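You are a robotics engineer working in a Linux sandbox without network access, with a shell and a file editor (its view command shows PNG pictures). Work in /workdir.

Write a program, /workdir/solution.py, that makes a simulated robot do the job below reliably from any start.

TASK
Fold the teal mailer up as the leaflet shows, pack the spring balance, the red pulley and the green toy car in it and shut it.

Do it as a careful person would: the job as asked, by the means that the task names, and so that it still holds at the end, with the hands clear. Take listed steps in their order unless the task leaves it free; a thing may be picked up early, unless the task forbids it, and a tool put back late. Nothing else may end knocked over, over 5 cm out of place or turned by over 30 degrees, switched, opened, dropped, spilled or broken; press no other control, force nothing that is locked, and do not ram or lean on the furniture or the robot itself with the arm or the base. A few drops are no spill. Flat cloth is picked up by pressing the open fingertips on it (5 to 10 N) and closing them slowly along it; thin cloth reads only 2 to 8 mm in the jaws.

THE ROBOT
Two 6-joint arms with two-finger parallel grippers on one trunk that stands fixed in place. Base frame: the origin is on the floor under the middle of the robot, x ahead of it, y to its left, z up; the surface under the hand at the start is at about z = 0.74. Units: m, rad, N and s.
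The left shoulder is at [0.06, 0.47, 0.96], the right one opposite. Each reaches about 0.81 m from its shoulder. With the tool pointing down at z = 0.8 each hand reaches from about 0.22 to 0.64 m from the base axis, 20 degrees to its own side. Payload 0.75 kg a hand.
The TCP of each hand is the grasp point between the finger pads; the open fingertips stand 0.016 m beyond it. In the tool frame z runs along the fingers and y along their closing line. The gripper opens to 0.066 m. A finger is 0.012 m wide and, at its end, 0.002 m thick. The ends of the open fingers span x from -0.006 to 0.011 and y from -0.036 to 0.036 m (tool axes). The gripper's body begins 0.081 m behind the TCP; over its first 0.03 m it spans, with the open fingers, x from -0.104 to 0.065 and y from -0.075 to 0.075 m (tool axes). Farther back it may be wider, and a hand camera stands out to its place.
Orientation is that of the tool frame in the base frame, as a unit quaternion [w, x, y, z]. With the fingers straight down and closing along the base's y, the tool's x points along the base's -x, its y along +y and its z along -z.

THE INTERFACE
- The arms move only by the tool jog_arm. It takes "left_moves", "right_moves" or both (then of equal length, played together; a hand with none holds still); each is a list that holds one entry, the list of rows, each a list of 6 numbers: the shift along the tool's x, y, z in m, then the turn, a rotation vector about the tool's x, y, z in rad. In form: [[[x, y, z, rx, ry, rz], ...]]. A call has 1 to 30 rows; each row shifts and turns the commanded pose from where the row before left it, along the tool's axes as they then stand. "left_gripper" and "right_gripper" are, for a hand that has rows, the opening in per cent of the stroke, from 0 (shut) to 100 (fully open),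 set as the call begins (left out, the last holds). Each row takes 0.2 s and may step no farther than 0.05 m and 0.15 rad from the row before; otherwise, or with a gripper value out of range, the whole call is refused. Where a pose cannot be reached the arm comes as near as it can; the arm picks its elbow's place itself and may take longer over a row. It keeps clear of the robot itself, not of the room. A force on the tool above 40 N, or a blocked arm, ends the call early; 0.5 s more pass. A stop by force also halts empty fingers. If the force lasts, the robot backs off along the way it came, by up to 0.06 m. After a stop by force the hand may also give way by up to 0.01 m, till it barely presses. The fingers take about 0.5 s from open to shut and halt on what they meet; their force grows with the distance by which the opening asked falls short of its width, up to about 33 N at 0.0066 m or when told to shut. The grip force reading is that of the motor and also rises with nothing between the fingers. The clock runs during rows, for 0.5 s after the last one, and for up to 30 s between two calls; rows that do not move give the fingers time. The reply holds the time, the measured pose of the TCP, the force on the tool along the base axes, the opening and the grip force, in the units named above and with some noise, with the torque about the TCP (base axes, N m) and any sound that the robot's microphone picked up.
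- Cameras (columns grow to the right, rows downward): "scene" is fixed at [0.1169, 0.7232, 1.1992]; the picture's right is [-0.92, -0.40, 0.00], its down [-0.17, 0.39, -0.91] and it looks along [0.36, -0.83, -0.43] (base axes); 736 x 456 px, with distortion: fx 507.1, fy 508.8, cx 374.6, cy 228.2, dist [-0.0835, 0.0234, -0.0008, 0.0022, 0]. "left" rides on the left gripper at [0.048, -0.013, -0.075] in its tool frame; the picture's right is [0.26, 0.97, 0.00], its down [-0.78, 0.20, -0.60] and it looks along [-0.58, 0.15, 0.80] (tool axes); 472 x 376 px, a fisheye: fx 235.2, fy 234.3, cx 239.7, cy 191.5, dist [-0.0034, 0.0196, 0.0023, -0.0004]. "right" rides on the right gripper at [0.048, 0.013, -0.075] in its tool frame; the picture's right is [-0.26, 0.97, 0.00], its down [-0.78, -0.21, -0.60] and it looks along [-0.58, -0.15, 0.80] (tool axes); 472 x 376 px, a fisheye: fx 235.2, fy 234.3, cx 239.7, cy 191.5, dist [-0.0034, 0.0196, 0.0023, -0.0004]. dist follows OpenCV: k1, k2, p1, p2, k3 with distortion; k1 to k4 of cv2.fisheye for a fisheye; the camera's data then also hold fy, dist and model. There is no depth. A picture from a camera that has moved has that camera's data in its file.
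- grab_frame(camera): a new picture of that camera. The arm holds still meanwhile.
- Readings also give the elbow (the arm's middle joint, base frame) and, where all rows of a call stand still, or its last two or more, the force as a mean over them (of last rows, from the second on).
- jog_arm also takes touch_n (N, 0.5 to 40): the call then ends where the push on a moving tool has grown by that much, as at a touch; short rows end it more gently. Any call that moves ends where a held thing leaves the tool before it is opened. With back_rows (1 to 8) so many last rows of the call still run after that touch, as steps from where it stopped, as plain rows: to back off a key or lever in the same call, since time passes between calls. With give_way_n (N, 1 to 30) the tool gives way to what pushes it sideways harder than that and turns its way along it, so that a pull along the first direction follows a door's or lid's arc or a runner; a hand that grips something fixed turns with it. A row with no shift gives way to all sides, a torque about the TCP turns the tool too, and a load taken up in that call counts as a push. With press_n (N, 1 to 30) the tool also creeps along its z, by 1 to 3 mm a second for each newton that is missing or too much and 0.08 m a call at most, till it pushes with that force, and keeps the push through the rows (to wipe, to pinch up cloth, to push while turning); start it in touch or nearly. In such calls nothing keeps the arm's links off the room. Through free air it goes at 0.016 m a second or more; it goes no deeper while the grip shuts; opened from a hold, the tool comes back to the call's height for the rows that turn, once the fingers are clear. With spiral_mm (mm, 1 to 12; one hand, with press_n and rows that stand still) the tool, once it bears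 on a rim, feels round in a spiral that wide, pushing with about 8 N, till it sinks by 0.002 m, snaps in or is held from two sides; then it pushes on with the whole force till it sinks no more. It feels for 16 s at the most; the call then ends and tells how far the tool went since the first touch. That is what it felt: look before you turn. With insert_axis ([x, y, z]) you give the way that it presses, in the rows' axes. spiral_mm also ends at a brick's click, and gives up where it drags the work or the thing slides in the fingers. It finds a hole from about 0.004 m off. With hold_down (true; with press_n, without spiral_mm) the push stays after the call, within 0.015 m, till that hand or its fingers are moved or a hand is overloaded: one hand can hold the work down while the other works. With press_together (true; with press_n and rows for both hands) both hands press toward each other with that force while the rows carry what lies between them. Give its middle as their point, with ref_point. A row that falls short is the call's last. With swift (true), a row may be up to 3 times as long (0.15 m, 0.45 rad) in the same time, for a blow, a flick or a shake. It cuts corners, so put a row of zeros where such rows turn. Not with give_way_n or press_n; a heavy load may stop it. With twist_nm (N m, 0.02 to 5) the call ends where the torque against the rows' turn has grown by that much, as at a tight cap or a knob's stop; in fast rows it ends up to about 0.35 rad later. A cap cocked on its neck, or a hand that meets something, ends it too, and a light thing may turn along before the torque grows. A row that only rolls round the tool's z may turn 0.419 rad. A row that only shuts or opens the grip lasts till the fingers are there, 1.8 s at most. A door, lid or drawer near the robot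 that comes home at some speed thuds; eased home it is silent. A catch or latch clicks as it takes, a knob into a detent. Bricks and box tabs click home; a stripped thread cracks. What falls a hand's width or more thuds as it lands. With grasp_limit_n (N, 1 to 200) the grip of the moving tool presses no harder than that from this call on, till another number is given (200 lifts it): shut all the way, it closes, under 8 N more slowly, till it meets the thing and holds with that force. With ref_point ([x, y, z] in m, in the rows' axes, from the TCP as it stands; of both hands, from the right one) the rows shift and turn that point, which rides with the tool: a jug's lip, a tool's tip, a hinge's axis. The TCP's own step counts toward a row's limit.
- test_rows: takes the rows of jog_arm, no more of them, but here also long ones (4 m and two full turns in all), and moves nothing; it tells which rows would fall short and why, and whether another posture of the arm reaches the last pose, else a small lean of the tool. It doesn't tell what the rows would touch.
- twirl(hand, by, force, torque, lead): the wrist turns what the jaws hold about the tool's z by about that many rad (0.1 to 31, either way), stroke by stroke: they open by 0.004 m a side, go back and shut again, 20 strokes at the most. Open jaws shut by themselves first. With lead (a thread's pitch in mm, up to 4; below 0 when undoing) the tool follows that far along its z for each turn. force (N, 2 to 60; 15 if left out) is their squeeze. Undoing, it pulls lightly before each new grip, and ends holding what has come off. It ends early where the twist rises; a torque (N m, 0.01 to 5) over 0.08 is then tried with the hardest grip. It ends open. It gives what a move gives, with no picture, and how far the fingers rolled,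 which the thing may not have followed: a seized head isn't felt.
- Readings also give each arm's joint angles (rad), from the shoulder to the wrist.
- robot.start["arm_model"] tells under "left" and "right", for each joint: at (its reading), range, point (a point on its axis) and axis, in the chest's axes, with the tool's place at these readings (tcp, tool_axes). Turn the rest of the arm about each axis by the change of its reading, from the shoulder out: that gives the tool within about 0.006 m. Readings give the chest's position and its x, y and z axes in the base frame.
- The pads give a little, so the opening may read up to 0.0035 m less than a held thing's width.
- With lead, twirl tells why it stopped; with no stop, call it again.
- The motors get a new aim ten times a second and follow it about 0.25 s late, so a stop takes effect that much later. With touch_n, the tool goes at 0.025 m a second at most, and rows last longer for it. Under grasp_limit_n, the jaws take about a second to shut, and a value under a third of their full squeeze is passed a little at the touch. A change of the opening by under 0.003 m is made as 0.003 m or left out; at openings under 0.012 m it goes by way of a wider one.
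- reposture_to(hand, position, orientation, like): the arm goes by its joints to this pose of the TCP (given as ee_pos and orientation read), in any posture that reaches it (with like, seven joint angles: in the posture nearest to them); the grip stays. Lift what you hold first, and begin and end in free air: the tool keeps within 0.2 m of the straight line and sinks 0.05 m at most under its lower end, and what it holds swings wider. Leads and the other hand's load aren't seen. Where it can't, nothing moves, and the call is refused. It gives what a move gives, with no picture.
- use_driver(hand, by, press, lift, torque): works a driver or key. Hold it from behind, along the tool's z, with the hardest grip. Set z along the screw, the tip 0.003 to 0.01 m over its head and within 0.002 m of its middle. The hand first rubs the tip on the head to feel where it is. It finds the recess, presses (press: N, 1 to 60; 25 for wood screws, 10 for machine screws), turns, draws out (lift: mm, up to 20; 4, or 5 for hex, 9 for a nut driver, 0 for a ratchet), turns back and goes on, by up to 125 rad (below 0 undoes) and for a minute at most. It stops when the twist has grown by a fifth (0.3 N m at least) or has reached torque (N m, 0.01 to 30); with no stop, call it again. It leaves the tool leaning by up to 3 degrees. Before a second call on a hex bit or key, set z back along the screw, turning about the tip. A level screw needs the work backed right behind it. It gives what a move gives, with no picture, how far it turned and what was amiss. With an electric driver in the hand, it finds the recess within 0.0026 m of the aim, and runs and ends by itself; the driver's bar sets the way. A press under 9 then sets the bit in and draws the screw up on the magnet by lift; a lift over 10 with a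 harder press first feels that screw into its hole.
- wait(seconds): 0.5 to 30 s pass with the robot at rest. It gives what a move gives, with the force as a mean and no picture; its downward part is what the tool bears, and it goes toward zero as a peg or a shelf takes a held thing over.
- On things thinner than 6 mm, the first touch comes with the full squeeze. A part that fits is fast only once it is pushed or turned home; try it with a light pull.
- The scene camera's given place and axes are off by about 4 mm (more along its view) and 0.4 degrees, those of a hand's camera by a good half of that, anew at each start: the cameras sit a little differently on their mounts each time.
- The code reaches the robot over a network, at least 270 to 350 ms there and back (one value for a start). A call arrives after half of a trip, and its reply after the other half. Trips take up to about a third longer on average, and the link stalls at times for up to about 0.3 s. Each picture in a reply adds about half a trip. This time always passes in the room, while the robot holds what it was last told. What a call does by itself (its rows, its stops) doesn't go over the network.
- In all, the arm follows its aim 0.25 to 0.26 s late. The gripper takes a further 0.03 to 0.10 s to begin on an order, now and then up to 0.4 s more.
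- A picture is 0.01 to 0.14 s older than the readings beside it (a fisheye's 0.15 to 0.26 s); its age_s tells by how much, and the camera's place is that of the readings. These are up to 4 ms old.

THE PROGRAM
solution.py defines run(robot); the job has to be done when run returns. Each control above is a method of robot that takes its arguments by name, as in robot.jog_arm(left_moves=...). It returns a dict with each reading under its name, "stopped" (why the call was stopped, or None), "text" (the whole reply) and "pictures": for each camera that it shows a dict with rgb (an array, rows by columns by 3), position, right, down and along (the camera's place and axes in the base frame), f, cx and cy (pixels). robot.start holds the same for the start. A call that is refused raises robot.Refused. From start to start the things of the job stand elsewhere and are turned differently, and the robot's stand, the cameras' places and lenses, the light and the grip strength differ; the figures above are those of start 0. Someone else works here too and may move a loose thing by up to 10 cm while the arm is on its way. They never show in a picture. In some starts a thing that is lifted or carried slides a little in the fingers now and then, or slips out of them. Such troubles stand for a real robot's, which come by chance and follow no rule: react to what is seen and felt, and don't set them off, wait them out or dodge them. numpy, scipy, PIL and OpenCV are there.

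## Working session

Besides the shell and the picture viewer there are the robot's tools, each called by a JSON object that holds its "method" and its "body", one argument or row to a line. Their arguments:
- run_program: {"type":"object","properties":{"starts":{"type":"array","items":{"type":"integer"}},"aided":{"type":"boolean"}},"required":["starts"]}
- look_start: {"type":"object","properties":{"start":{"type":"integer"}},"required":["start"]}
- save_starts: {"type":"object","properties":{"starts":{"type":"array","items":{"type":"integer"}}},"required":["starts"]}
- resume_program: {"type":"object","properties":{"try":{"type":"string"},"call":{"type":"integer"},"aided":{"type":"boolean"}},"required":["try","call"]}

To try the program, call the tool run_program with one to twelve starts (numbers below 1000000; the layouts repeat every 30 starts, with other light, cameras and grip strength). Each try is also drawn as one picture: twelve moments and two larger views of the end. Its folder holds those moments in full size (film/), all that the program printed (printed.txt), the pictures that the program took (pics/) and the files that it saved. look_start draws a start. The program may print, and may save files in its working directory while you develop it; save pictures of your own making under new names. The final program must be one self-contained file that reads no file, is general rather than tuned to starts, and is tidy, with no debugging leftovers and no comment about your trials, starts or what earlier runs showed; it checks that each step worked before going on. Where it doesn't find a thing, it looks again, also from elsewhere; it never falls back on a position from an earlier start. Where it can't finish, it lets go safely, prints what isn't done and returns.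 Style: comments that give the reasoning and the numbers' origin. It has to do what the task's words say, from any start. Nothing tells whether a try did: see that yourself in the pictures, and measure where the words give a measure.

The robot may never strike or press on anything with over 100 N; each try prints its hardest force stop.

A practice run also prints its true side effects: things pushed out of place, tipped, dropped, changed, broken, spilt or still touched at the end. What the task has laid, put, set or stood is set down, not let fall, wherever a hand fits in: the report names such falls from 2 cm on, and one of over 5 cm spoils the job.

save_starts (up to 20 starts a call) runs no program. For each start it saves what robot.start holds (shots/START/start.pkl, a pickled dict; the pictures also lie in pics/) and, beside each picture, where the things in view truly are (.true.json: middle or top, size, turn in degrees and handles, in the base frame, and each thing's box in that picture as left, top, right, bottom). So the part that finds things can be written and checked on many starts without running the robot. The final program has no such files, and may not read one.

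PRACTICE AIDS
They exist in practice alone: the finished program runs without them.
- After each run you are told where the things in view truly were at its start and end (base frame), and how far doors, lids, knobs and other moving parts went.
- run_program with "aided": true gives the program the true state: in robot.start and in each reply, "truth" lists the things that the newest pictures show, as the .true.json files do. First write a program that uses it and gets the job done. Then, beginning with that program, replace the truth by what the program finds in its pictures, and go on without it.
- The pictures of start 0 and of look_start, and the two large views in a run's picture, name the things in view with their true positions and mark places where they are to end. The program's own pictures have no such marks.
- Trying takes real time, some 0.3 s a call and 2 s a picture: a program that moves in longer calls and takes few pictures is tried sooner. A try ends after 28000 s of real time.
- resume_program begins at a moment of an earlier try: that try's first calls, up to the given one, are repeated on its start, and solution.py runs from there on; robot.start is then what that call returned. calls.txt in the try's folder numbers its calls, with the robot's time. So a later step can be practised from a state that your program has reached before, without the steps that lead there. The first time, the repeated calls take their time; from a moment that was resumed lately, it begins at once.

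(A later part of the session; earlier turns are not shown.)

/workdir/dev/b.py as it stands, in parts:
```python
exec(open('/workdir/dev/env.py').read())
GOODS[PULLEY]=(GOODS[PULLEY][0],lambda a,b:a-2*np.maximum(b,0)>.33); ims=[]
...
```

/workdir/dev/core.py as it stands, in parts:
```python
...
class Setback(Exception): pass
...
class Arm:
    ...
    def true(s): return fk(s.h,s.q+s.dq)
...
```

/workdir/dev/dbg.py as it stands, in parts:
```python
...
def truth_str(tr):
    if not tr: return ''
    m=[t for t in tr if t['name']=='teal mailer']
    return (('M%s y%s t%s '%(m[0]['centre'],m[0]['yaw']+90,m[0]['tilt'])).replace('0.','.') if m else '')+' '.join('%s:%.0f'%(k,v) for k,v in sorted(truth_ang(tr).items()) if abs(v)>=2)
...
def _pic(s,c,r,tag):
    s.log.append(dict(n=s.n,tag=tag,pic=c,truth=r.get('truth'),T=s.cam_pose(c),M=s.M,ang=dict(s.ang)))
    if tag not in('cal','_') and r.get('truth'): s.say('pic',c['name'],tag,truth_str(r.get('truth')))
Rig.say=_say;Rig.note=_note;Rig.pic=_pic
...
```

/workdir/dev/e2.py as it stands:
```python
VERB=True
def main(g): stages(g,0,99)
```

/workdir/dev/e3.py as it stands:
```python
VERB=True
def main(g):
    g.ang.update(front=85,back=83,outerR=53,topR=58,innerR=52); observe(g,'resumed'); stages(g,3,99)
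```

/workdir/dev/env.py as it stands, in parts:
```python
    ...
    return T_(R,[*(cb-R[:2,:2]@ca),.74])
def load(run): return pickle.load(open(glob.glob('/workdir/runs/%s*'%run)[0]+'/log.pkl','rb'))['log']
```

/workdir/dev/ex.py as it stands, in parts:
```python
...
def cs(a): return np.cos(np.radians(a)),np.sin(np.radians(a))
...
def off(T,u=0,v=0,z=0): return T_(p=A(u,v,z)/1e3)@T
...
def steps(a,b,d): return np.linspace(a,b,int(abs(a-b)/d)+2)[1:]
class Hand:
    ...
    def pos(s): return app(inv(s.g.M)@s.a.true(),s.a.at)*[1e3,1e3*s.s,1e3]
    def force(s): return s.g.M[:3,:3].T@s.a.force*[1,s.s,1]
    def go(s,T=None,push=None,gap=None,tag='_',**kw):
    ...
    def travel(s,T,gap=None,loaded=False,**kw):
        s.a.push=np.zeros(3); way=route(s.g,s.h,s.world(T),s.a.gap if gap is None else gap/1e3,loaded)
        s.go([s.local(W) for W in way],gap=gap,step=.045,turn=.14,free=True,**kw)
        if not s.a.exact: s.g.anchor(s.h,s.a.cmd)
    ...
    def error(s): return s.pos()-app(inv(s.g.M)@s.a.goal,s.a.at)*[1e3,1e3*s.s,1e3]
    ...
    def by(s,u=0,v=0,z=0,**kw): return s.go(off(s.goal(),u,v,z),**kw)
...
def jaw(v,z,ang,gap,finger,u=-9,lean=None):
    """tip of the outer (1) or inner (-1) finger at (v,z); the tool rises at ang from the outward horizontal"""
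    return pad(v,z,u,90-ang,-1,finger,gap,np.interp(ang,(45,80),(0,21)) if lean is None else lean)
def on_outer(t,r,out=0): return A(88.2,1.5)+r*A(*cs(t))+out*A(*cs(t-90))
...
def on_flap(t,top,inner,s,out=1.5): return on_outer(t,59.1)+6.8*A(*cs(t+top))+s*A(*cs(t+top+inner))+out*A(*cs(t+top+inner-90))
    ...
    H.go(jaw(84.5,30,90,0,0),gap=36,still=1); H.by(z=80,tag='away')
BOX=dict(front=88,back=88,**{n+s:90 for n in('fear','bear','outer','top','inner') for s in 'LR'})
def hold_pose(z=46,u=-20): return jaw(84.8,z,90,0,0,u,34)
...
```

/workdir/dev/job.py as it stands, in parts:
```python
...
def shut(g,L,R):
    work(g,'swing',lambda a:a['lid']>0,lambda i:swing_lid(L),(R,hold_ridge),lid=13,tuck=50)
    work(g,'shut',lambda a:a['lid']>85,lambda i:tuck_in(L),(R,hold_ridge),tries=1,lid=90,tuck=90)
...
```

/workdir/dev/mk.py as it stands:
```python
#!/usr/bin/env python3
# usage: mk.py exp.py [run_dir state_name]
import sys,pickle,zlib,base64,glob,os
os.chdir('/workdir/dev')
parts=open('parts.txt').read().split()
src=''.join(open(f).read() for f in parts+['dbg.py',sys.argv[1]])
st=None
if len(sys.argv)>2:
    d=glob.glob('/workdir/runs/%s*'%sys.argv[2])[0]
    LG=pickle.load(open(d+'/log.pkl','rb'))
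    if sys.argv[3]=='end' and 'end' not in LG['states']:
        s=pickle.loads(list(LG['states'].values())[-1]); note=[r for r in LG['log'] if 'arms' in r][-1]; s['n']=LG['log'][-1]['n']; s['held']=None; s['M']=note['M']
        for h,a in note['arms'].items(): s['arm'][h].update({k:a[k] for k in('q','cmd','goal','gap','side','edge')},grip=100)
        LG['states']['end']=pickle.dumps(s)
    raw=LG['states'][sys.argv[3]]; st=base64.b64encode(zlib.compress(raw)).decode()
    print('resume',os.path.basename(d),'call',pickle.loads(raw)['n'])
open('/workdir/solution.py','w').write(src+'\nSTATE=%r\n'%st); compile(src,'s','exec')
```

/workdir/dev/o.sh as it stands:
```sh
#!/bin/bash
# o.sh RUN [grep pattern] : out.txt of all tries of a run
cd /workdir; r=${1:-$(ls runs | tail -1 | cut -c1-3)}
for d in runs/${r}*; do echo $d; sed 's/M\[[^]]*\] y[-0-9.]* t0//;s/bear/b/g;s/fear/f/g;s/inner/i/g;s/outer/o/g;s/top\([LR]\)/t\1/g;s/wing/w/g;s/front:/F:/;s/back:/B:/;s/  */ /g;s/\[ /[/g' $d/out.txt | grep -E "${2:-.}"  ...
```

```bash
cd /workdir && cat > dev/ed.py <<'E'
def sub(f,*pairs):
    s=open(f).read()
    for a,b in pairs:
        assert s.count(a)==1,(f,a,s.count(a)); s=s.replace(a,b)
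    open(f,'w').write(s)
def between(f,a,b,new):
    s=open(f).read(); i=s.index(a); j=s.index(b,i) if b else len(s); open(f,'w').write(s[:i]+new+s[j:])
E
python3 - <<'E'
exec(open('dev/ed.py').read())
between('dev/ex.py',"    else:\n        J=lambda t,out=2","    for grip,F in((10,24)",'''        for a in((87,120,77,52),(89,135,82,42),(90,150,87,33)): H.go(P(*a),gap=a[3],rows=3,push=(0,0,-3),tag='roll')
        H.go(jaw(79,H.pos()[2],90,0,0),push=(0,0,0),gap=22,rows=3,tag='level')
    else:
        J=lambda t,out=2:jaw(*on_outer(t,42,out),min(t-4,50),66,1); t0=min(ang['outer'+H.n],70)
        H.travel(off(J(t0-4,8),v=40),66); H.go(J(t0-4,8),free=True)
        for t in steps(t0,90,18): H.go(J(t),step=.006,push=(0,-2.5,0),tag='again')
        for top,inner,el in((47,64,50),(58,70,58),(70,76,68),(82,82,80)):
            p=on_flap(90,top,inner,17); gap=(90-p[0])/cs(el)[1]; H.go(jaw(*p,el,gap,-1),gap=gap,push=(0,-2.5,-2),rows=3,still=1,tag='curl')
        H.go(jaw(81,45,90,0,0),push=(0,0,0),gap=20,rows=2,tag='level'); H.go(jaw(81,26,90,0,0),step=.008,tag='deep')
    clicks=H.g.clicks
''')
E
cat > dev/o2.sh <<'E'
#!/bin/bash
# o2.sh RUN from to [regex to drop fields]
cd /workdir; W=260 dev/o.sh "$1" | awk -v a=$2 -v b=$3 '$1>=a && $1<=b' | grep -v -E '^[0-9]+ (bear|b|touch|anchor) ' | sed -E "s/(B|${4:-b[LR]|f[LR]}):-?[0-9]+ ?//g;s/M\[[^]]*\] //;s/\.([] ])/\1/g" | cut -c1-${WW:-130}
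E
chmod +x dev/o2.sh; python3 dev/mk.py e3.py 060_start5 end
```

```text
resume 060_start5 call 390
```

{"method": "resume_program", "body": {
  "try": "060_start5",
  "call": 390,
  "aided": true
}}

```text
start 5: the program ran to its end; ended at 1810 s after 454 calls; force stops 0; side effects: none; picture: runs/062_start5/film.png
truly, at the start (base frame, m): teal mailer middle [0.409, 0.173, 0.741], turned -78.0 degrees; spring balance middle [0.548, -0.241, 0.77], turned 135.0 degrees; teal mailer inside top [0.413, 0.174, 0.743], turned -78.0 degrees; red pulley middle [0.501, -0.292, 0.77], turned 135.0 degrees; green toy car middle [0.6, -0.193, 0.774], turned 135.0 degrees; teal mailer front wall middle [0.328, 0.156, 0.741], turned to 0.0 degrees (shut 90.0, open 0.0); teal mailer right front ear middle [0.352, 0.05, 0.741], turned to -0.0 degrees (shut 90.0, open 0.0); teal mailer left front ear middle [0.307, 0.262, 0.741], turned to -0.0 degrees (shut 90.0, open 0.0); teal mailer right outer wall middle [0.434, 0.057, 0.741], turned to -0.0 degrees (shut 90.0, open 0.0); teal mailer left outer wall middle [0.385, 0.288, 0.741], turned to -0.0 degrees (shut 90.0, open 0.0); teal mailer right wall top middle [0.441, 0.025, 0.741], turned to 0.0 degrees (shut 90.0, open 0.0); teal mailer back wall middle [0.491, 0.19, 0.741], turned to -0.0 degrees (shut 90.0, open 0.0); teal mailer right inner wall middle [0.448, -0.006, 0.741], turned to 0.0 degrees (shut 90.0, open 0.0); teal mailer left wall top middle [0.378, 0.32, 0.741], turned to 0.0 degrees (shut 90.0, open 0.0); teal mailer right back ear middle [0.512, 0.084, 0.741], turned to 0.0 degrees (shut 90.0, open 0.0); teal mailer left back ear middle [0.467, 0.296, 0.741], turned to 0.0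 degrees (shut 90.0, open 0.0)
truly, at the end (base frame, m): teal mailer left wall top middle [0.358, 0.153, 0.801], turned to 89.9 degrees (shut 90.0, open 0.0); teal mailer right wall top middle [0.345, -0.017, 0.801], turned to 88.9 degrees (shut 90.0, open 0.0); teal mailer left lid wing middle [0.358, 0.145, 0.777], turned to 89.3 degrees (shut 90.0, open 0.0); teal mailer left outer wall middle [0.358, 0.156, 0.771], turned to 89.5 degrees (shut 90.0, open 0.0); teal mailer left inner wall middle [0.358, 0.149, 0.772], turned to 89.4 degrees (shut 90.0, open 0.0); teal mailer right lid wing middle [0.346, -0.01, 0.777], turned to 89.0 degrees (shut 90.0, open 0.0); teal mailer right outer wall middle [0.345, -0.021, 0.771], turned to 89.5 degrees (shut 90.0, open 0.0); teal mailer right inner wall middle [0.345, -0.013, 0.772], turned to 90.4 degrees (shut 90.0, open 0.0); teal mailer lid middle [0.352, 0.068, 0.798], turned to 91.3 degrees (shut 90.0, open 0.0); teal mailer back wall middle [0.405, 0.064, 0.771], turned to 91.3 degrees (shut 90.0, open 0.0); teal mailer tuck flap middle [0.3, 0.072, 0.77], turned to 88.3 degrees (shut 90.0, open 0.0); teal mailer front wall middle [0.297, 0.072, 0.771], turned to 89.2 degrees (shut 90.0, open 0.0); goods board middle [0.55, -0.243, 0.754], turned 135.0 degrees
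truly, parts that move: teal mailer front wall turns from 90 (shut) to 0 (open) degrees: 0 at the start, 0 to 89.7 on the way, 89.2 at the end; teal mailer right front ear turns from 90 (shut) to 0 (open) degrees: -0 at the start, -0 to 90 on the way, 89.5 at the end; teal mailer left front ear turns from 90 (shut) to 0 (open) degrees: -0 at the start, -0 to 90.1 on the way, 89.5 at the end; teal mailer right outer wall turns from 90 (shut) to 0 (open) degrees: -0 at the start, -0 to 90.4 on the way, 89.5 at the end; teal mailer left outer wall turns from 90 (shut) to 0 (open) degrees: -0 at the start, -0 to 90.5 on the way, 89.5 at the end; teal mailer right wall top turns from 90 (shut) to 0 (open) degrees: 0 at the start, 0 to 90.3 on the way, 88.9 at the end; teal mailer back wall turns from 90 (shut) to 0 (open) degrees: -0 at the start, -0 to 91.3 on the way, 91.3 at the end; teal mailer right inner wall turns from 90 (shut) to 0 (open) degrees: 0 at the start, 0 to 111.4 on the way, 90.4 at the end
```

```bash
cd /workdir && dev/o2.sh 062 403 440; W=150 dev/o.sh 062 'OBS|setback|GOOD|hover|slid|!|tight|down|grip' | awk '$1>440'| sed -E 's/ [FB]:[-0-9]+( |$)/ /g;s/M\[[^]]*\] //' | cut -c1-125
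```

```text
403 OBS held 701/730 moved -1 4 0.2 tR:59/47 iR:53/64
406 again r at[-13.6 -80.4 59.5] e[-4.6 2.6 -0.2] F[0 -1 -4] g65.7/0 F:84 iR:64 oR:64 tR:47
407 again r at[-12.9 -72.9 62.1] e[-3.9 1.4 -1.1] F[-2 -5 2] g65.7/1 F:83 iR:64 oR:75 tR:47
408 again r at[-13 -62.8 64 ] e[-4 2.2 -0.7] F[-4 -4 2] g65.7/1 F:83 iR:64 oR:89 tR:47
409 curl r at[-12 -77 49.3] e[-3 1.4 -1.5] F[0 -1 2] g30.0/0 F:82 iR:64 oR:86 tR:53
410 curl r at[-12.7 -77.7 47.5] e[-3.7 1.3 -0.6] F[1 -1 0] g26.2/0 F:82 iR:71 oR:86 tR:58
411 curl r at[-11.9 -77.4 46.3] e[-2.9 3.2 0.5] F[-3 -6 4] g18.6/1 F:82 iR:85 oR:90 tR:66
412 curl r at[-12.4 -79.5 44.6] e[-3.4 3.1 0.3] F[-2 -7 2] g14.1/2 F:82 iR:97 oR:89 tR:69
413 level r at[-12.3 -77.6 46.4] e[-3.3 3.4 1.4] F[-2 -4 1] g20.1/1 F:82 iR:85 oR:88 tR:67
414 deep r at[-10.9 -78.3 26.7] e[-1.9 2.7 0.7] F[0 3 2] g20.1/1 F:82 iR:94 oR:89 tR:74
415 home r at[-10.9 -81.3 26.1] e[-1.9 3.2 -1.9] F[4 12 -8] g8.4/33 F:82 iR:111 oR:90 tR:69
416 light r at[-11.3 -81.7 26.1] e[-2.3 2.8 -1.9] F[4 11 -8] g8.7/12 F:82 iR:111 oR:90 tR:69
417 drag r at[-19.2 -84.8 11 ] e[-7.8 -3.1 -15.1] F[5 10 12] g9.1/10 F:82 iR:104 oR:90 tR:76
418 unload r at[-20.6 -85 10.9] e[-1.4 -0.1 -0.1] F[-1 -1 -12] g8.7/9 F:82 iR:104 oR:90 tR:77
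420 home r at[-17.9 -85 13.2] e[-8.9 -0.5 -14.8] F[2 8 -18] g8.4/33 F:83 iR:105 oR:90 tR:76
421 light r at[-18.1 -85.5 13.9] e[-9.1 -1 -14.1] F[5 14 -14] g8.7/15 y-1.0 t1 F:83 iR:105 oR:90 tR:75
422 drag r at[-22 -86.3 7.4] e[-3.8 -0.8 -6.5] F[5 6 20] g8.7/13 F:83 iR:102 oR:90 tR:79
423 unload r at[-22.1 -86.1 7.1] e[-0.2 0.2 -0.2] F[2 3 -4] g8.7/13 F:83 iR:101 oR:90 tR:80
425 home r at[-19.1 -86.1 11.3] e[-10.1 -1.6 -16.7] F[1 8 -12] g8.4/33 y-1.0 t1 F:82 iR:103 oR:90 tR:78
426 light r at[-18.2 -85.9 11.9] e[-9.2 -1.4 -16.1] F[1 5 -15] g8.7/9 y-1.0 t1 F:82 iR:105 oR:90 tR:76
427 drag r at[-20.8 -86.6 5.9] e[-2.6 -0.7 -6.1] F[6 7 15] g9.1/7 F:82 iR:104 oR:90 tR:77
428 unload r at[-21.1 -86.4 5.5] e[-0.2 0.2 -0.3] F[0 1 -10] g9.1/6 F:82 iR:104 oR:90 tR:77
430 home r at[-17.7 -86.2 10 ] e[-8.7 -1.7 -18 ] F[3 10 -16] g8.0/32 F:82 iR:105 oR:90 tR:75
431 light r at[-18.8 -87.1 10 ] e[-9.8 -2.6 -18 ] F[6 17 -14] g8.7/15 F:82 iR:105 oR:90 tR:75
432 ! heard: click, click
432 drag r at[-21 -87.7 6.2] e[-2.2 -0.6 -3.8] F[7 8 21] g8.7/13 F:84 iR:99 oR:90 tR:81
433 unload r at[-21.1 -87.3 6 ] e[-0.2 0.3 -0.2] F[3 7 -4] g8.7/13 F:84 iR:99 oR:90 tR:82
436 away r at[-11.1 -84.2 110.6] e[-2.1 0.3 0.6] F[1 1 -3] g35.7/0 F:88 iR:99 oR:90 tR:81
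runs/062_start5
457 OBS roll oR 1202/1211 moved -0 -3 -2.4 F:89/-99 B:89/-99 fR:90/89 bR:90/89 oR:90/90 tR:68/90 iR:93/89
469 OBS held 667/687 moved 1 1 0.0
487 OBS lift iL 642/659 moved 0 -1 -0.0 iL:15/-99
492 down l at[-7. 192.4 20.9] e[2. -0.9 0.9] F[-1 1 -2] g55.9/0 bL:90 bR:89 fL:86 iL:7 iR:89 oR:90 tL:3 tR:90
509 OBS raise oL 630/652 moved -0 0 -0.2 oL:41/43 tL:46/-99 iL:12/-99
522 ! heard: click, click
547 OBS roll oL 1046/1051 moved -0 1 -0.1 F:90/-99 B:90/89 fL:90/90 bL:90/90 oL:89/90 tL:66/90 iL:88/89
553 OBS held 676/688 moved -1 -2 0.6 ERR -0.7 -2.0 0.3
566 OBS tuck 667/676 moved 1 -1 -0.7 ERR -0.3 -2.0 0.3 tuck:52/55
580 OBS wL 717/729 moved 1 -1 -0.3 ERR -0.5 -2.2 0.4 wL:44/45
604 OBS crease wL 1104/1115 moved 1 2 -0.6 wL:89/89
610 OBS held 549/568 moved 0 1 -0.6
624 OBS wR 556/581 moved 0 0 0.3 wR:43/45
650 OBS crease wR 1116/1122 moved 2 -1 0.6 wR:89/88
662 OBS held 683/689 moved 1 -1 0.4 ERR -0.0 -2.3 0.5
681 OBS lean 1065/1074 moved 0 0 -0.6 lid:-32/-30 tuck:45/42
686 GOOD green toy car [261. -240. 22.] err [2. 2.] 0 0
691 pic right hover iR:90 lid:-30 oL:90 oR:90 tL:90 tR:89 tuck:42 wL:89 wR:88
691 hover [-1. 1.5 0. ]
693 grip r at[262.9 -240. 28.9] e[2.2 0.7 1.3] F[3 2 5] g27.7/32 iR:90 lid:-30 oL:90 oR:90 tL:90 tR:89 tuck:42 wL:89 wR:88
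701 slid -2.5
706 down r at[19.2 -23.2 17.7] e[-0.7 1.8 1.9] F[-3 -6 2] g27.7/33 bL:90 fR:90 iL:89 iR:90 lid:-30 oR:90 tR:89 wR:88
714 GOOD green toy car [30. -23. 3.] err [-1. -1.] 0 0
719 GOOD red pulley [170. -344. 22.] err [3. 0.] 0 0
723 pic right hover F:90 iR:90 lid:-30 oL:90 oR:90 tL:90 tR:89 tuck:42 wL:89 wR:88
723 hover [0.5 -1. 0. ]
725 grip r at[155.1 -334.5 29.2] e[-1. -0.7 1.2] F[-3 -2 4] g23.2/33 F:90 iR:90 lid:-30 oL:90 oR:90 tL:90 tR:89 tuck:42 wL:89
733 slid -4.2
738 down r at[22.8 24. 15.7] e[-1.2 1. 1.6] F[-2 -4 2] g23.2/33 F:90 iL:89 iR:90 lid:-30 oL:90 oR:90 tL:90 tR:89 wL:89
746 GOOD red pulley [27. 42. 3.] err [0. 1.] 0 0
751 GOOD spring balance [217. -293. 22.] err [-2. -0.] 0 0
755 pic right hover F:90 iR:90 lid:-30 oL:90 oR:90 tL:90 tR:89 tuck:42 wL:89 wR:88
755 hover [1.5 -0. 0. ]
757 grip r at[218.1 -293.3 27.8] e[1.1 -0. -0.2] F[8 4 0] g18.6/33 F:90 iR:90 lid:-30 oL:90 oR:90 tL:90 tR:89 tuck:42 wL:89 w
765 slid -3.1
770 down r at[-11. -0.9 10.6] e[0. -0.9 -0.4] F[-2 -5 1] g18.6/33 F:90 iL:89 iR:90 lid:-30 oL:90 oR:90 tL:90 tR:89
778 GOOD spring balance [-10. -2. 3.] err [-5. -1.] 0 0
785 OBS packed 1061/1078 moved -0 -0 -0.0
797 OBS held 674/694 moved 0 -1 0.3
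808 OBS sw 668/681 moved 0 -1 -0.4 ERR 0.4 -2.5 -0.2 lid:12/14 tuck:57/55
844 OBS shut 798/805 moved -3 4 0.0 lid:92/91 tuck:92/88
```

```bash
cd /workdir && python3 - <<'E'
exec(open('dev/ed.py').read())
between('dev/ex.py',"    for grip,F in((10,24)","BOX=dict",'''    for grip in(13,17,10,20):
        H.go(jaw(83.5,29,90,0,0),tag='ready'); H.go(jaw(84.5,31,90,0,0),push=(0,0,2),gap=0,rows=3,still=2,tag='home')
        if H.a.gap>.011: H.go(push=(0,0,7),rows=2,still=2,tag='lift')
        if H.a.gap>.011: raise Setback('stall')
        H.go(push=(0,0,0),still=3,grasp_limit_n=grip,tag='light'); H.a.goal=H.a.true()
        for F in range(12,37,4):
            H.go(push=(0,0,-F),rows=2,still=1,tag='drag')
            if H.g.clicks>clicks or H.error()[2]<-7 or H.force()[2]>30: break
        H.a.goal=H.a.true(); H.go(push=(0,0,0),rows=2,tag='unload'); H.go(gap=20,still=2,grasp_limit_n=200)
        if H.g.clicks>clicks: break
    H.go(jaw(84.5,30,90,0,0),gap=36,still=1); H.by(z=80,tag='away')
''')
sub('dev/ex.py',("H.go(jaw(81,45,90,0,0),push=(0,0,0),gap=20,rows=2,tag='level'); H.go(jaw(81,26,90,0,0),step=.008,tag='deep')","H.go(jaw(81,45,90,0,0),push=(0,0,0),gap=20,rows=2,tag='level')"))
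E
python3 dev/mk.py e2.py
```

```text
(no output)
```

```bash
cd /workdir && python3 - <<'E'
exec(open('dev/ed.py').read())
sub('dev/dbg.py',("s.log.append(dict(n=s.n,tag=tag,pic=c,","s.log.append(dict(n=s.n,tag=tag,pic=dict(c,rgb=cv2.imencode('.jpg',c['rgb'],[1,96,cv2.IMWRITE_JPEG_SAMPLING_FACTOR,cv2.IMWRITE_JPEG_SAMPLING_FACTOR_444])[1]),"),
("if tag not in('cal','_') and r.get('truth'): s.say('pic',c['name'],tag,truth_str(r.get('truth')))","pass"))
between('dev/env.py','def load(run)',None,'''def load(run):
    L=pickle.load(open(glob.glob('/workdir/runs/%s'%run+('' if 'start' in run else '*'))[0]+'/log.pkl','rb'))['log']
    for r in L:
        if 'pic' in r and r['pic']['rgb'].ndim<3: r['pic']['rgb']=cv2.imdecode(r['pic']['rgb'],1)
    return L
''')
E
python3 -c "
import cv2,numpy as np; print(cv2.imencode('.jpg',np.zeros((9,9,3),np.uint8),[1,96,cv2.IMWRITE_JPEG_SAMPLING_FACTOR,cv2.IMWRITE_JPEG_SAMPLING_FACTOR_444])[1].shape)"; python3 dev/mk.py e2.py; df -h /workdir | tail -1; du -sh runs; ls runs | sed 's/.*start//' | sort -n | uniq | tr '\n' ' '
```

```text
(636,)
/dev/vda        252G  3.9G   78G   5% /
2.3G	runs
0 2 4 5 7 8 9 13 14 18 21 23 26 
```

{"method": "run_program", "body": {
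  "starts": [1,3,6,10,11,12,15,16,17,18,19,20],
  "aided": true
}}

```text
start 1: the program ran to its end; ended at 1682 s after 771 calls; force stops 0; side effects: none; picture: runs/063_start1/film.png
truly, at the start (base frame, m): teal mailer middle [0.346, 0.104, 0.741], turned -104.0 degrees; spring balance middle [0.532, -0.317, 0.77], turned -89.0 degrees; teal mailer inside top [0.35, 0.103, 0.743], turned -104.0 degrees; red pulley middle [0.602, -0.314, 0.77], turned -89.0 degrees; green toy car middle [0.462, -0.316, 0.774], turned -89.0 degrees; goods board middle [0.532, -0.315, 0.754], turned -89.0 degrees; teal mailer right outer wall middle [0.317, -0.011, 0.741], turned to -0.0 degrees (shut 90.0, open 0.0); teal mailer right back ear middle [0.398, -0.022, 0.741], turned to 0.0 degrees (shut 90.0, open 0.0); teal mailer right wall top middle [0.308, -0.043, 0.741], turned to 0.0 degrees (shut 90.0, open 0.0); teal mailer back wall middle [0.427, 0.083, 0.741], turned to -0.0 degrees (shut 90.0, open 0.0); teal mailer right front ear middle [0.239, 0.019, 0.741], turned to -0.0 degrees (shut 90.0, open 0.0); teal mailer right inner wall middle [0.3, -0.074, 0.741], turned to 0.0 degrees (shut 90.0, open 0.0); teal mailer front wall middle [0.265, 0.124, 0.741], turned to -0.0 degrees (shut 90.0, open 0.0); teal mailer right lid wing middle [0.482, -0.033, 0.741], turned to 0.0 degrees (shut 90.0, open 0.0); teal mailer lid middle [0.506, 0.063, 0.741], turned to -0.0 degrees (shut 90.0, open 0.0); teal mailer left outer wall middle [0.375, 0.218, 0.741], turned to -0.0 degrees (shut 90.0, open 0.0)
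truly, at the end (base frame, m): teal mailer left wall top middle [0.35, 0.163, 0.801], turned to 88.3 degrees (shut 90.0, open 0.0); teal mailer right wall top middle [0.345, -0.008, 0.801], turned to 88.1 degrees (shut 90.0, open 0.0); teal mailer left lid wing middle [0.351, 0.153, 0.777], turned to 93.1 degrees (shut 90.0, open 0.0); teal mailer left outer wall middle [0.351, 0.166, 0.771], turned to 89.5 degrees (shut 90.0, open 0.0); teal mailer left inner wall middle [0.35, 0.159, 0.772], turned to 91.0 degrees (shut 90.0, open 0.0); teal mailer right lid wing middle [0.346, 0.001, 0.777], turned to 90.1 degrees (shut 90.0, open 0.0); teal mailer right outer wall middle [0.345, -0.011, 0.771], turned to 89.5 degrees (shut 90.0, open 0.0); teal mailer right inner wall middle [0.346, -0.004, 0.772], turned to 91.2 degrees (shut 90.0, open 0.0); teal mailer lid middle [0.348, 0.078, 0.798], turned to 91.3 degrees (shut 90.0, open 0.0); teal mailer back wall middle [0.401, 0.076, 0.771], turned to 91.2 degrees (shut 90.0, open 0.0); teal mailer tuck flap middle [0.297, 0.079, 0.77], turned to 88.3 degrees (shut 90.0, open 0.0); teal mailer front wall middle [0.294, 0.079, 0.771], turned to 89.2 degrees (shut 90.0, open 0.0); goods board middle [0.532, -0.315, 0.754], turned -89.0 degrees
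truly, parts that move: teal mailer right outer wall turns from 90 (shut) to 0 (open) degrees: -0 at the start, -7.1 to 92.2 on the way, 89.5 at the end; teal mailer right back ear turns from 90 (shut) to 0 (open) degrees: 0 at the start, -8.7 to 145.7 on the way, 89.5 at the end; teal mailer right wall top turns from 90 (shut) to 0 (open) degrees: 0 at the start, -0.4 to 90.4 on the way, 88.1 at the end; teal mailer back wall turns from 90 (shut) to 0 (open) degrees: -0 at the start, -0 to 91.3 on the way, 91.2 at the end; teal mailer right front ear turns from 90 (shut) to 0 (open) degrees: -0 at the start, -7 to 137.5 on the way, 89.5 at the end; teal mailer right inner wall turns from 90 (shut) to 0 (open) degrees: 0 at the start, 0 to 110.9 on the way, 91.2 at the end; teal mailer front wall turns from 90 (shut) to 0 (open) degrees: -0 at the start, -0.1 to 139.8 on the way, 89.2 at the end; teal mailer right lid wing turns from 90 (shut) to 0 (open) degrees: 0 at the start, -0.5 to 152.3 on the way, 90.1 at the end

start 3: the program ran to its end; ended at 1630 s after 745 calls; force stops 0; side effects: none; picture: runs/063_start3/film.png
truly, at the start (base frame, m): teal mailer middle [0.3, 0.051, 0.741], turned -92.0 degrees; spring balance middle [0.388, -0.348, 0.77], turned -134.0 degrees; teal mailer inside top [0.304, 0.051, 0.743], turned -92.0 degrees; red pulley middle [0.44, -0.396, 0.77], turned -134.0 degrees; green toy car middle [0.34, -0.297, 0.774], turned -134.0 degrees; teal mailer back wall middle [0.384, 0.048, 0.741], turned to -0.0 degrees (shut 90.0, open 0.0); teal mailer right back ear middle [0.379, -0.061, 0.741], turned to 0.0 degrees (shut 90.0, open 0.0); teal mailer lid middle [0.465, 0.045, 0.741], turned to -0.0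 degrees (shut 90.0, open 0.0); teal mailer right outer wall middle [0.296, -0.067, 0.741], turned to -0.0 degrees (shut 90.0, open 0.0); teal mailer left back ear middle [0.386, 0.157, 0.741], turned to 0.0 degrees (shut 90.0, open 0.0); teal mailer right lid wing middle [0.463, -0.053, 0.741], turned to 0.0 degrees (shut 90.0, open 0.0); teal mailer front wall middle [0.217, 0.053, 0.741], turned to -0.0 degrees (shut 90.0, open 0.0); teal mailer right wall top middle [0.295, -0.1, 0.741], turned to 0.0 degrees (shut 90.0, open 0.0); teal mailer left outer wall middle [0.304, 0.169, 0.741], turned to -0.0 degrees (shut 90.0, open 0.0); teal mailer left lid wing middle [0.469, 0.144, 0.741], turned to 0.0 degrees (shut 90.0, open 0.0); teal mailer right front ear middle [0.214, -0.055, 0.741], turned to -0.0 degrees (shut 90.0, open 0.0)
truly, at the end (base frame, m): teal mailer left wall top middle [0.349, 0.144, 0.801], turned to 89.5 degrees (shut 90.0, open 0.0); teal mailer right wall top middle [0.343, -0.026, 0.801], turned to 88.6 degrees (shut 90.0, open 0.0); teal mailer left lid wing middle [0.349, 0.135, 0.777], turned to 92.2 degrees (shut 90.0, open 0.0); teal mailer left outer wall middle [0.349, 0.147, 0.771], turned to 89.5 degrees (shut 90.0, open 0.0); teal mailer left inner wall middle [0.348, 0.14, 0.772], turned to 89.8 degrees (shut 90.0, open 0.0); teal mailer right lid wing middle [0.344, -0.018, 0.777], turned to 91.1 degrees (shut 90.0, open 0.0); teal mailer right outer wall middle [0.343, -0.03, 0.771], turned to 89.5 degrees (shut 90.0, open 0.0); teal mailer right inner wall middle [0.343, -0.023, 0.772], turned to 90.7 degrees (shut 90.0, open 0.0); teal mailer lid middle [0.346, 0.059, 0.798], turned to 91.5 degrees (shut 90.0, open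 0.0); teal mailer back wall middle [0.399, 0.057, 0.771], turned to 91.1 degrees (shut 90.0, open 0.0); teal mailer front wall middle [0.292, 0.06, 0.771], turned to 89.4 degrees (shut 90.0, open 0.0); goods board middle [0.39, -0.346, 0.754], turned -134.0 degrees; mailer leaflet middle [0.761, 0.105, 0.873], turned -76.0 degrees
truly, parts that move: teal mailer back wall turns from 90 (shut) to 0 (open) degrees: -0 at the start, -0.1 to 91.3 on the way, 91.1 at the end; teal mailer right back ear turns from 90 (shut) to 0 (open) degrees: 0 at the start, -9.2 to 145.9 on the way, 89.5 at the end; teal mailer lid turns from 90 (shut) to 0 (open) degrees: -0 at the start, -61.1 to 91.5 on the way, 91.5 at the end; teal mailer right outer wall turns from 90 (shut) to 0 (open) degrees: -0 at the start, -6.8 to 92 on the way, 89.5 at the end; teal mailer left back ear turns from 90 (shut) to 0 (open) degrees: 0 at the start, -30.1 to 147.6 on the way, 89.5 at the end; teal mailer right lid wing turns from 90 (shut) to 0 (open) degrees: 0 at the start, 0 to 153.4 on the way, 91.1 at the end; teal mailer front wall turns from 90 (shut) to 0 (open) degrees: -0 at the start, -0 to 141.3 on the way, 89.4 at the end; teal mailer right wall top turns from 90 (shut) to 0 (open) degrees: 0 at the start, -0.4 to 90.5 on the way, 88.6 at the end

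start 6: the program ran to its end; ended at 1845 s after 865 calls; force stops 0; side effects: none; picture: runs/063_start6/film.png
truly, at the start (base frame, m): teal mailer middle [0.35, 0.167, 0.741], turned -77.0 degrees; spring balance middle [0.492, -0.224, 0.77], turned 20.0 degrees; teal mailer inside top [0.354, 0.167, 0.743], turned -77.0 degrees; red pulley middle [0.466, -0.159, 0.77], turned 20.0 degrees; green toy car middle [0.514, -0.291, 0.774], turned 20.0 degrees; teal mailer front wall middle [0.269, 0.148, 0.741], turned to 0.0 degrees (shut 90.0, open 0.0); teal mailer right outer wall middle [0.376, 0.051, 0.741], turned to -0.0 degrees (shut 90.0, open 0.0); teal mailer right front ear middle [0.293, 0.043, 0.741], turned to -0.0 degrees (shut 90.0, open 0.0); teal mailer back wall middle [0.431, 0.185, 0.741], turned to -0.0 degrees (shut 90.0, open 0.0); teal mailer left front ear middle [0.246, 0.255, 0.741], turned to -0.0 degrees (shut 90.0, open 0.0); teal mailer left outer wall middle [0.324, 0.282, 0.741], turned to -0.0 degrees (shut 90.0, open 0.0); teal mailer right wall top middle [0.383, 0.019, 0.741], turned to 0.0 degrees (shut 90.0, open 0.0); teal mailer right back ear middle [0.454, 0.079, 0.741], turned to 0.0 degrees (shut 90.0, open 0.0); teal mailer left back ear middle [0.406, 0.291, 0.741], turned to 0.0 degrees (shut 90.0, open 0.0); teal mailer left wall top middle [0.317, 0.314, 0.741], turned to 0.0 degrees (shut 90.0, open 0.0); teal mailer right inner wall middle [0.39, -0.012, 0.741], turned to 0.0 degrees (shut 90.0, open 0.0)
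truly, at the end (base frame, m): teal mailer middle [0.343, 0.072, 0.741], turned -91.0 degrees; teal mailer left lid wing middle [0.341, 0.147, 0.813], turned to 93.7 degrees (shut 90.0, open 0.0); teal mailer right lid wing middle [0.339, -0.004, 0.813], turned to 93.6 degrees (shut 90.0, open 0.0); teal mailer left wall top middle [0.344, 0.157, 0.801], turned to 88.0 degrees (shut 90.0, open 0.0); teal mailer right wall top middle [0.342, -0.014, 0.8], turned to 93.8 degrees (shut 90.0, open 0.0); teal mailer tuck flap middle [0.284, 0.072, 0.856], turned to 44.8 degrees (shut 90.0, open 0.0); teal mailer lid middle [0.352, 0.071, 0.83], turned to 54.0 degrees (shut 90.0, open 0.0); teal mailer left outer wall middle [0.344, 0.16, 0.771], turned to 89.5 degrees (shut 90.0, open 0.0); teal mailer right outer wall middle [0.342, -0.017, 0.771], turned to 89.6 degrees (shut 90.0, open 0.0); teal mailer back wall middle [0.396, 0.071, 0.771], turned to 91.2 degrees (shut 90.0, open 0.0); teal mailer front wall middle [0.289, 0.072, 0.771], turned to 90.8 degrees (shut 90.0, open 0.0); goods board middle [0.49, -0.225, 0.754], turned 20.0 degrees
truly, parts that move: teal mailer front wall turns from 90 (shut) to 0 (open) degrees: 0 at the start, 0 to 142.6 on the way, 90.8 at the end; teal mailer right outer wall turns from 90 (shut) to 0 (open) degrees: -0 at the start, -4.9 to 92.5 on the way, 89.6 at the end; teal mailer right front ear turns from 90 (shut) to 0 (open) degrees: -0 at the start, -12.7 to 146.8 on the way, 89.5 at the end; teal mailer back wall turns from 90 (shut) to 0 (open) degrees: -0 at the start, -0 to 91.3 on the way, 91.2 at the end; teal mailer left front ear turns from 90 (shut) to 0 (open) degrees: -0 at the start, -29.1 to 143.7 on the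 way, 89.5 at the end; teal mailer left outer wall turns from 90 (shut) to 0 (open) degrees: -0 at the start, -0 to 90.5 on the way, 89.5 at the end; teal mailer right wall top turns from 90 (shut) to 0 (open) degrees: 0 at the start, -0.6 to 95 on the way, 93.8 at the end; teal mailer right back ear turns from 90 (shut) to 0 (open) degrees: 0 at the start, -8.5 to 147.1 on the way, 89.4 at the end
Error work:884 < shut:1007 < stages:1071 < main:1086 < run:1043 <run_path>.Stuck: shut

start 10: the program ran to its end; ended at 1636 s after 752 calls; force stops 0; side effects: none; picture: runs/063_start10/film.png
truly, at the start (base frame, m): teal mailer middle [0.313, 0.082, 0.741], turned -85.0 degrees; spring balance middle [0.443, -0.359, 0.77], turned -109.0 degrees; teal mailer inside top [0.317, 0.083, 0.743], turned -85.0 degrees; red pulley middle [0.51, -0.379, 0.77], turned -109.0 degrees; green toy car middle [0.378, -0.334, 0.774], turned -109.0 degrees; teal mailer right outer wall middle [0.322, -0.035, 0.741], turned to -0.0 degrees (shut 90.0, open 0.0); teal mailer right front ear middle [0.24, -0.033, 0.741], turned to -0.0 degrees (shut 90.0, open 0.0); teal mailer right wall top middle [0.325, -0.068, 0.741], turned to 0.0 degrees (shut 90.0, open 0.0); teal mailer front wall middle [0.23, 0.076, 0.741], turned to 0.0 degrees (shut 90.0, open 0.0); teal mailer right inner wall middle [0.328, -0.1, 0.741], turned to 0.0 degrees (shut 90.0, open 0.0); teal mailer right back ear middle [0.404, -0.019, 0.741], turned to 0.0 degrees (shut 90.0, open 0.0); teal mailer back wall middle [0.396, 0.089, 0.741], turned to -0.0 degrees (shut 90.0, open 0.0); teal mailer left front ear middle [0.222, 0.184, 0.741], turned to -0.0 degrees (shut 90.0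, open 0.0); teal mailer left outer wall middle [0.303, 0.2, 0.741], turned to -0.0 degrees (shut 90.0, open 0.0); teal mailer right lid wing middle [0.486, -0.002, 0.741], turned to 0.0 degrees (shut 90.0, open 0.0); green car rear right wheel middle [0.376, -0.309, 0.768], turned to 0.0 degrees (shut 0.0, open 360.0)
truly, at the end (base frame, m): teal mailer left wall top middle [0.355, 0.162, 0.801], turned to 88.4 degrees (shut 90.0, open 0.0); teal mailer right wall top middle [0.351, -0.009, 0.801], turned to 83.9 degrees (shut 90.0, open 0.0); teal mailer left lid wing middle [0.356, 0.153, 0.777], turned to 92.0 degrees (shut 90.0, open 0.0); teal mailer right lid wing middle [0.352, -0.001, 0.777], turned to 89.0 degrees (shut 90.0, open 0.0); teal mailer left outer wall middle [0.355, 0.165, 0.771], turned to 89.5 degrees (shut 90.0, open 0.0); teal mailer left inner wall middle [0.355, 0.158, 0.772], turned to 90.9 degrees (shut 90.0, open 0.0); teal mailer right outer wall middle [0.351, -0.012, 0.771], turned to 89.6 degrees (shut 90.0, open 0.0); teal mailer right inner wall middle [0.351, -0.005, 0.772], turned to 95.3 degrees (shut 90.0, open 0.0); teal mailer lid middle [0.354, 0.077, 0.798], turned to 91.5 degrees (shut 90.0, open 0.0); teal mailer back wall middle [0.406, 0.075, 0.771], turned to 91.0 degrees (shut 90.0, open 0.0); teal mailer tuck flap middle [0.302, 0.078, 0.77], turned to 88.1 degrees (shut 90.0, open 0.0); teal mailer front wall middle [0.299, 0.078, 0.771], turned to 89.4 degrees (shut 90.0, open 0.0); goods board middle [0.444, -0.356, 0.754], turned -109.0 degrees; mailer leaflet middle [0.728, 0.021, 0.873], turned -80.0 degrees
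truly, parts that move: teal mailer right outer wall turns from 90 (shut) to 0 (open) degrees: -0 at the start, -8 to 92.5 on the way, 89.6 at the end; teal mailer right front ear turns from 90 (shut) to 0 (open) degrees: -0 at the start, -9.8 to 136.5 on the way, 89.5 at the end; teal mailer right wall top turns from 90 (shut) to 0 (open) degrees: 0 at the start, -0.4 to 85.6 on the way, 83.9 at the end; teal mailer front wall turns from 90 (shut) to 0 (open) degrees: 0 at the start, 0 to 141.2 on the way, 89.4 at the end; teal mailer right inner wall turns from 90 (shut) to 0 (open) degrees: 0 at the start, 0 to 111.2 on the way, 95.3 at the end; teal mailer right back ear turns from 90 (shut) to 0 (open) degrees: 0 at the start, -6.8 to 145.5 on the way, 89.5 at the end; teal mailer back wall turns from 90 (shut) to 0 (open) degrees: -0 at the start, -0 to 139.5 on the way, 91 at the end; teal mailer left front ear turns from 90 (shut) to 0 (open) degrees: -0 at the start, -30.3 to 142.2 on the way, 89.5 at the end

start 11: the program ran to its end; ended at 1631 s after 757 calls; force stops 0; side effects: none; picture: runs/063_start11/film.png
truly, at the start (base frame, m): teal mailer middle [0.351, 0.073, 0.741], turned -111.0 degrees; spring balance middle [0.522, -0.248, 0.77], turned -91.0 degrees; teal mailer inside top [0.355, 0.072, 0.743], turned -111.0 degrees; red pulley middle [0.592, -0.247, 0.77], turned -91.0 degrees; green toy car middle [0.452, -0.245, 0.774], turned -91.0 degrees; teal mailer front wall middle [0.273, 0.102, 0.741], turned to 0.0 degrees (shut 90.0, open 0.0); teal mailer back wall middle [0.43, 0.044, 0.741], turned to -0.0 degrees (shut 90.0, open 0.0); teal mailer left outer wall middle [0.393, 0.184, 0.741], turned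 to -0.0 degrees (shut 90.0, open 0.0); teal mailer right outer wall middle [0.31, -0.037, 0.741], turned to -0.0 degrees (shut 90.0, open 0.0); teal mailer left front ear middle [0.313, 0.204, 0.741], turned to -0.0 degrees (shut 90.0, open 0.0); teal mailer right front ear middle [0.236, 0.0, 0.741], turned to -0.0 degrees (shut 90.0, open 0.0); teal mailer left back ear middle [0.466, 0.146, 0.741], turned to 0.0 degrees (shut 90.0, open 0.0); teal mailer right back ear middle [0.39, -0.057, 0.741], turned to 0.0 degrees (shut 90.0, open 0.0); teal mailer left wall top middle [0.404, 0.214, 0.741], turned to 0.0 degrees (shut 90.0, open 0.0); teal mailer right wall top middle [0.298, -0.068, 0.741], turned to 0.0 degrees (shut 90.0, open 0.0); teal mailer lid middle [0.506, 0.015, 0.741], turned to -0.0 degrees (shut 90.0, open 0.0)
truly, at the end (base frame, m): teal mailer right wall top middle [0.356, -0.01, 0.801], turned to 90.1 degrees (shut 90.0, open 0.0); teal mailer left wall top middle [0.36, 0.161, 0.801], turned to 89.1 degrees (shut 90.0, open 0.0); teal mailer right lid wing middle [0.357, 0.0, 0.777], turned to 94.0 degrees (shut 90.0, open 0.0); teal mailer right outer wall middle [0.356, -0.013, 0.771], turned to 89.5 degrees (shut 90.0, open 0.0); teal mailer left lid wing middle [0.361, 0.151, 0.777], turned to 94.8 degrees (shut 90.0, open 0.0); teal mailer right inner wall middle [0.356, -0.006, 0.772], turned to 89.2 degrees (shut 90.0, open 0.0); teal mailer left outer wall middle [0.36, 0.164, 0.771], turned to 89.5 degrees (shut 90.0, open 0.0); teal mailer left inner wall middle [0.36, 0.157, 0.772], turned to 90.2 degrees (shut 90.0, open 0.0); teal mailer lid middle [0.358, 0.075, 0.798], turned to 91.2 degrees (shut 90.0, open 0.0); teal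 mailer back wall middle [0.412, 0.074, 0.771], turned to 91.3 degrees (shut 90.0, open 0.0); teal mailer front wall middle [0.304, 0.077, 0.771], turned to 89.1 degrees (shut 90.0, open 0.0); goods board middle [0.522, -0.245, 0.754], turned -91.0 degrees
truly, parts that move: teal mailer front wall turns from 90 (shut) to 0 (open) degrees: 0 at the start, -0.1 to 139.2 on the way, 89.1 at the end; teal mailer back wall turns from 90 (shut) to 0 (open) degrees: -0 at the start, -0 to 91.3 on the way, 91.3 at the end; teal mailer left outer wall turns from 90 (shut) to 0 (open) degrees: -0 at the start, -0 to 90.5 on the way, 89.5 at the end; teal mailer right outer wall turns from 90 (shut) to 0 (open) degrees: -0 at the start, -3.5 to 92.3 on the way, 89.5 at the end; teal mailer left front ear turns from 90 (shut) to 0 (open) degrees: -0 at the start, -30.6 to 143.5 on the way, 89.5 at the end; teal mailer right front ear turns from 90 (shut) to 0 (open) degrees: -0 at the start, -6.4 to 142.6 on the way, 89.5 at the end; teal mailer left back ear turns from 90 (shut) to 0 (open) degrees: 0 at the start, -28.5 to 150.9 on the way, 89.5 at the end; teal mailer right back ear turns from 90 (shut) to 0 (open) degrees: 0 at the start, -9.3 to 149.7 on the way, 89.5 at the end

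start 12: the program ran to its end; ended at 1670 s after 781 calls; force stops 0; side effects: none; picture: runs/063_start12/film.png
truly, at the start (base frame, m): teal mailer middle [0.31, 0.051, 0.741], turned -104.0 degrees; spring balance middle [0.402, -0.331, 0.77], turned -115.0 degrees; teal mailer inside top [0.314, 0.05, 0.743], turned -104.0 degrees; red pulley middle [0.467, -0.359, 0.77], turned -115.0 degrees; green toy car middle [0.34, -0.299, 0.774], turned -115.0 degrees; teal mailer right outer wall middle [0.281, -0.063, 0.741], turned to -0.0 degrees (shut 90.0, open 0.0); teal mailer right front ear middle [0.204, -0.034, 0.741], turned to -0.0 degrees (shut 90.0, open 0.0); teal mailer right wall top middle [0.273, -0.095, 0.741], turned to 0.0 degrees (shut 90.0, open 0.0); teal mailer front wall middle [0.23, 0.072, 0.741], turned to 0.0 degrees (shut 90.0, open 0.0); teal mailer right back ear middle [0.363, -0.074, 0.741], turned to 0.0 degrees (shut 90.0, open 0.0); teal mailer back wall middle [0.391, 0.031, 0.741], turned to -0.0 degrees (shut 90.0, open 0.0); teal mailer right inner wall middle [0.265, -0.126, 0.741], turned to 0.0 degrees (shut 90.0, open 0.0); green car front right wheel middle [0.321, -0.316, 0.768], turned to 0.0 degrees (shut 0.0, open 360.0); teal mailer right lid wing middle [0.447, -0.085, 0.741], turned to 0.0 degrees (shut 90.0, open 0.0); green car rear right wheel middle [0.341, -0.274, 0.768], turned to 0.0 degrees (shut 0.0, open 360.0); teal mailer left outer wall middle [0.34, 0.166, 0.741], turned to -0.0 degrees (shut 90.0, open 0.0)
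truly, at the end (base frame, m): teal mailer left wall top middle [0.357, 0.158, 0.801], turned to 89.3 degrees (shut 90.0, open 0.0); teal mailer right wall top middle [0.342, -0.012, 0.801], turned to 87.7 degrees (shut 90.0, open 0.0); teal mailer left lid wing middle [0.357, 0.148, 0.777], turned to 92.9 degrees (shut 90.0, open 0.0); teal mailer left outer wall middle [0.357, 0.161, 0.771], turned to 89.5 degrees (shut 90.0, open 0.0); teal mailer left inner wall middle [0.357, 0.154, 0.772], turned to 90.0 degrees (shut 90.0, open 0.0); teal mailer right lid wing middle [0.344, -0.005, 0.777], turned to 89.0 degrees (shut 90.0, open 0.0); teal mailer right outer wall middle [0.342, -0.016, 0.771], turned to 89.5 degrees (shut 90.0, open 0.0); teal mailer right inner wall middle [0.343, -0.009, 0.772], turned to 91.6 degrees (shut 90.0, open 0.0); teal mailer lid middle [0.35, 0.073, 0.798], turned to 91.4 degrees (shut 90.0, open 0.0); teal mailer back wall middle [0.403, 0.068, 0.771], turned to 91.1 degrees (shut 90.0, open 0.0); teal mailer tuck flap middle [0.298, 0.077, 0.77], turned to 88.2 degrees (shut 90.0, open 0.0); teal mailer front wall middle [0.295, 0.077, 0.771], turned to 89.3 degrees (shut 90.0, open 0.0); goods board middle [0.403, -0.328, 0.754], turned -115.0 degrees
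truly, parts that move: teal mailer right outer wall turns from 90 (shut) to 0 (open) degrees: -0 at the start, -5.6 to 92 on the way, 89.5 at the end; teal mailer right front ear turns from 90 (shut) to 0 (open) degrees: -0 at the start, -10.1 to 142.9 on the way, 89.5 at the end; teal mailer right wall top turns from 90 (shut) to 0 (open) degrees: 0 at the start, -0.6 to 91.1 on the way, 87.7 at the end; teal mailer front wall turns from 90 (shut) to 0 (open) degrees: 0 at the start, 0 to 141.3 on the way, 89.3 at the end; teal mailer right back ear turns from 90 (shut) to 0 (open) degrees: 0 at the start, -9.9 to 148.1 on the way, 89.5 at the end; teal mailer back wall turns from 90 (shut) to 0 (open) degrees: -0 at the start, -0 to 91.3 on the way, 91.1 at the end; teal mailer right inner wall turns from 90 (shut) to 0 (open) degrees: 0 at the start, 0 to 111 on the way, 91.6 at the end; green car front right wheel turns from 0 (shut) to 360 (open) degrees: 0 at the start, -16 to 70.7 on the way, 70.7 at the end

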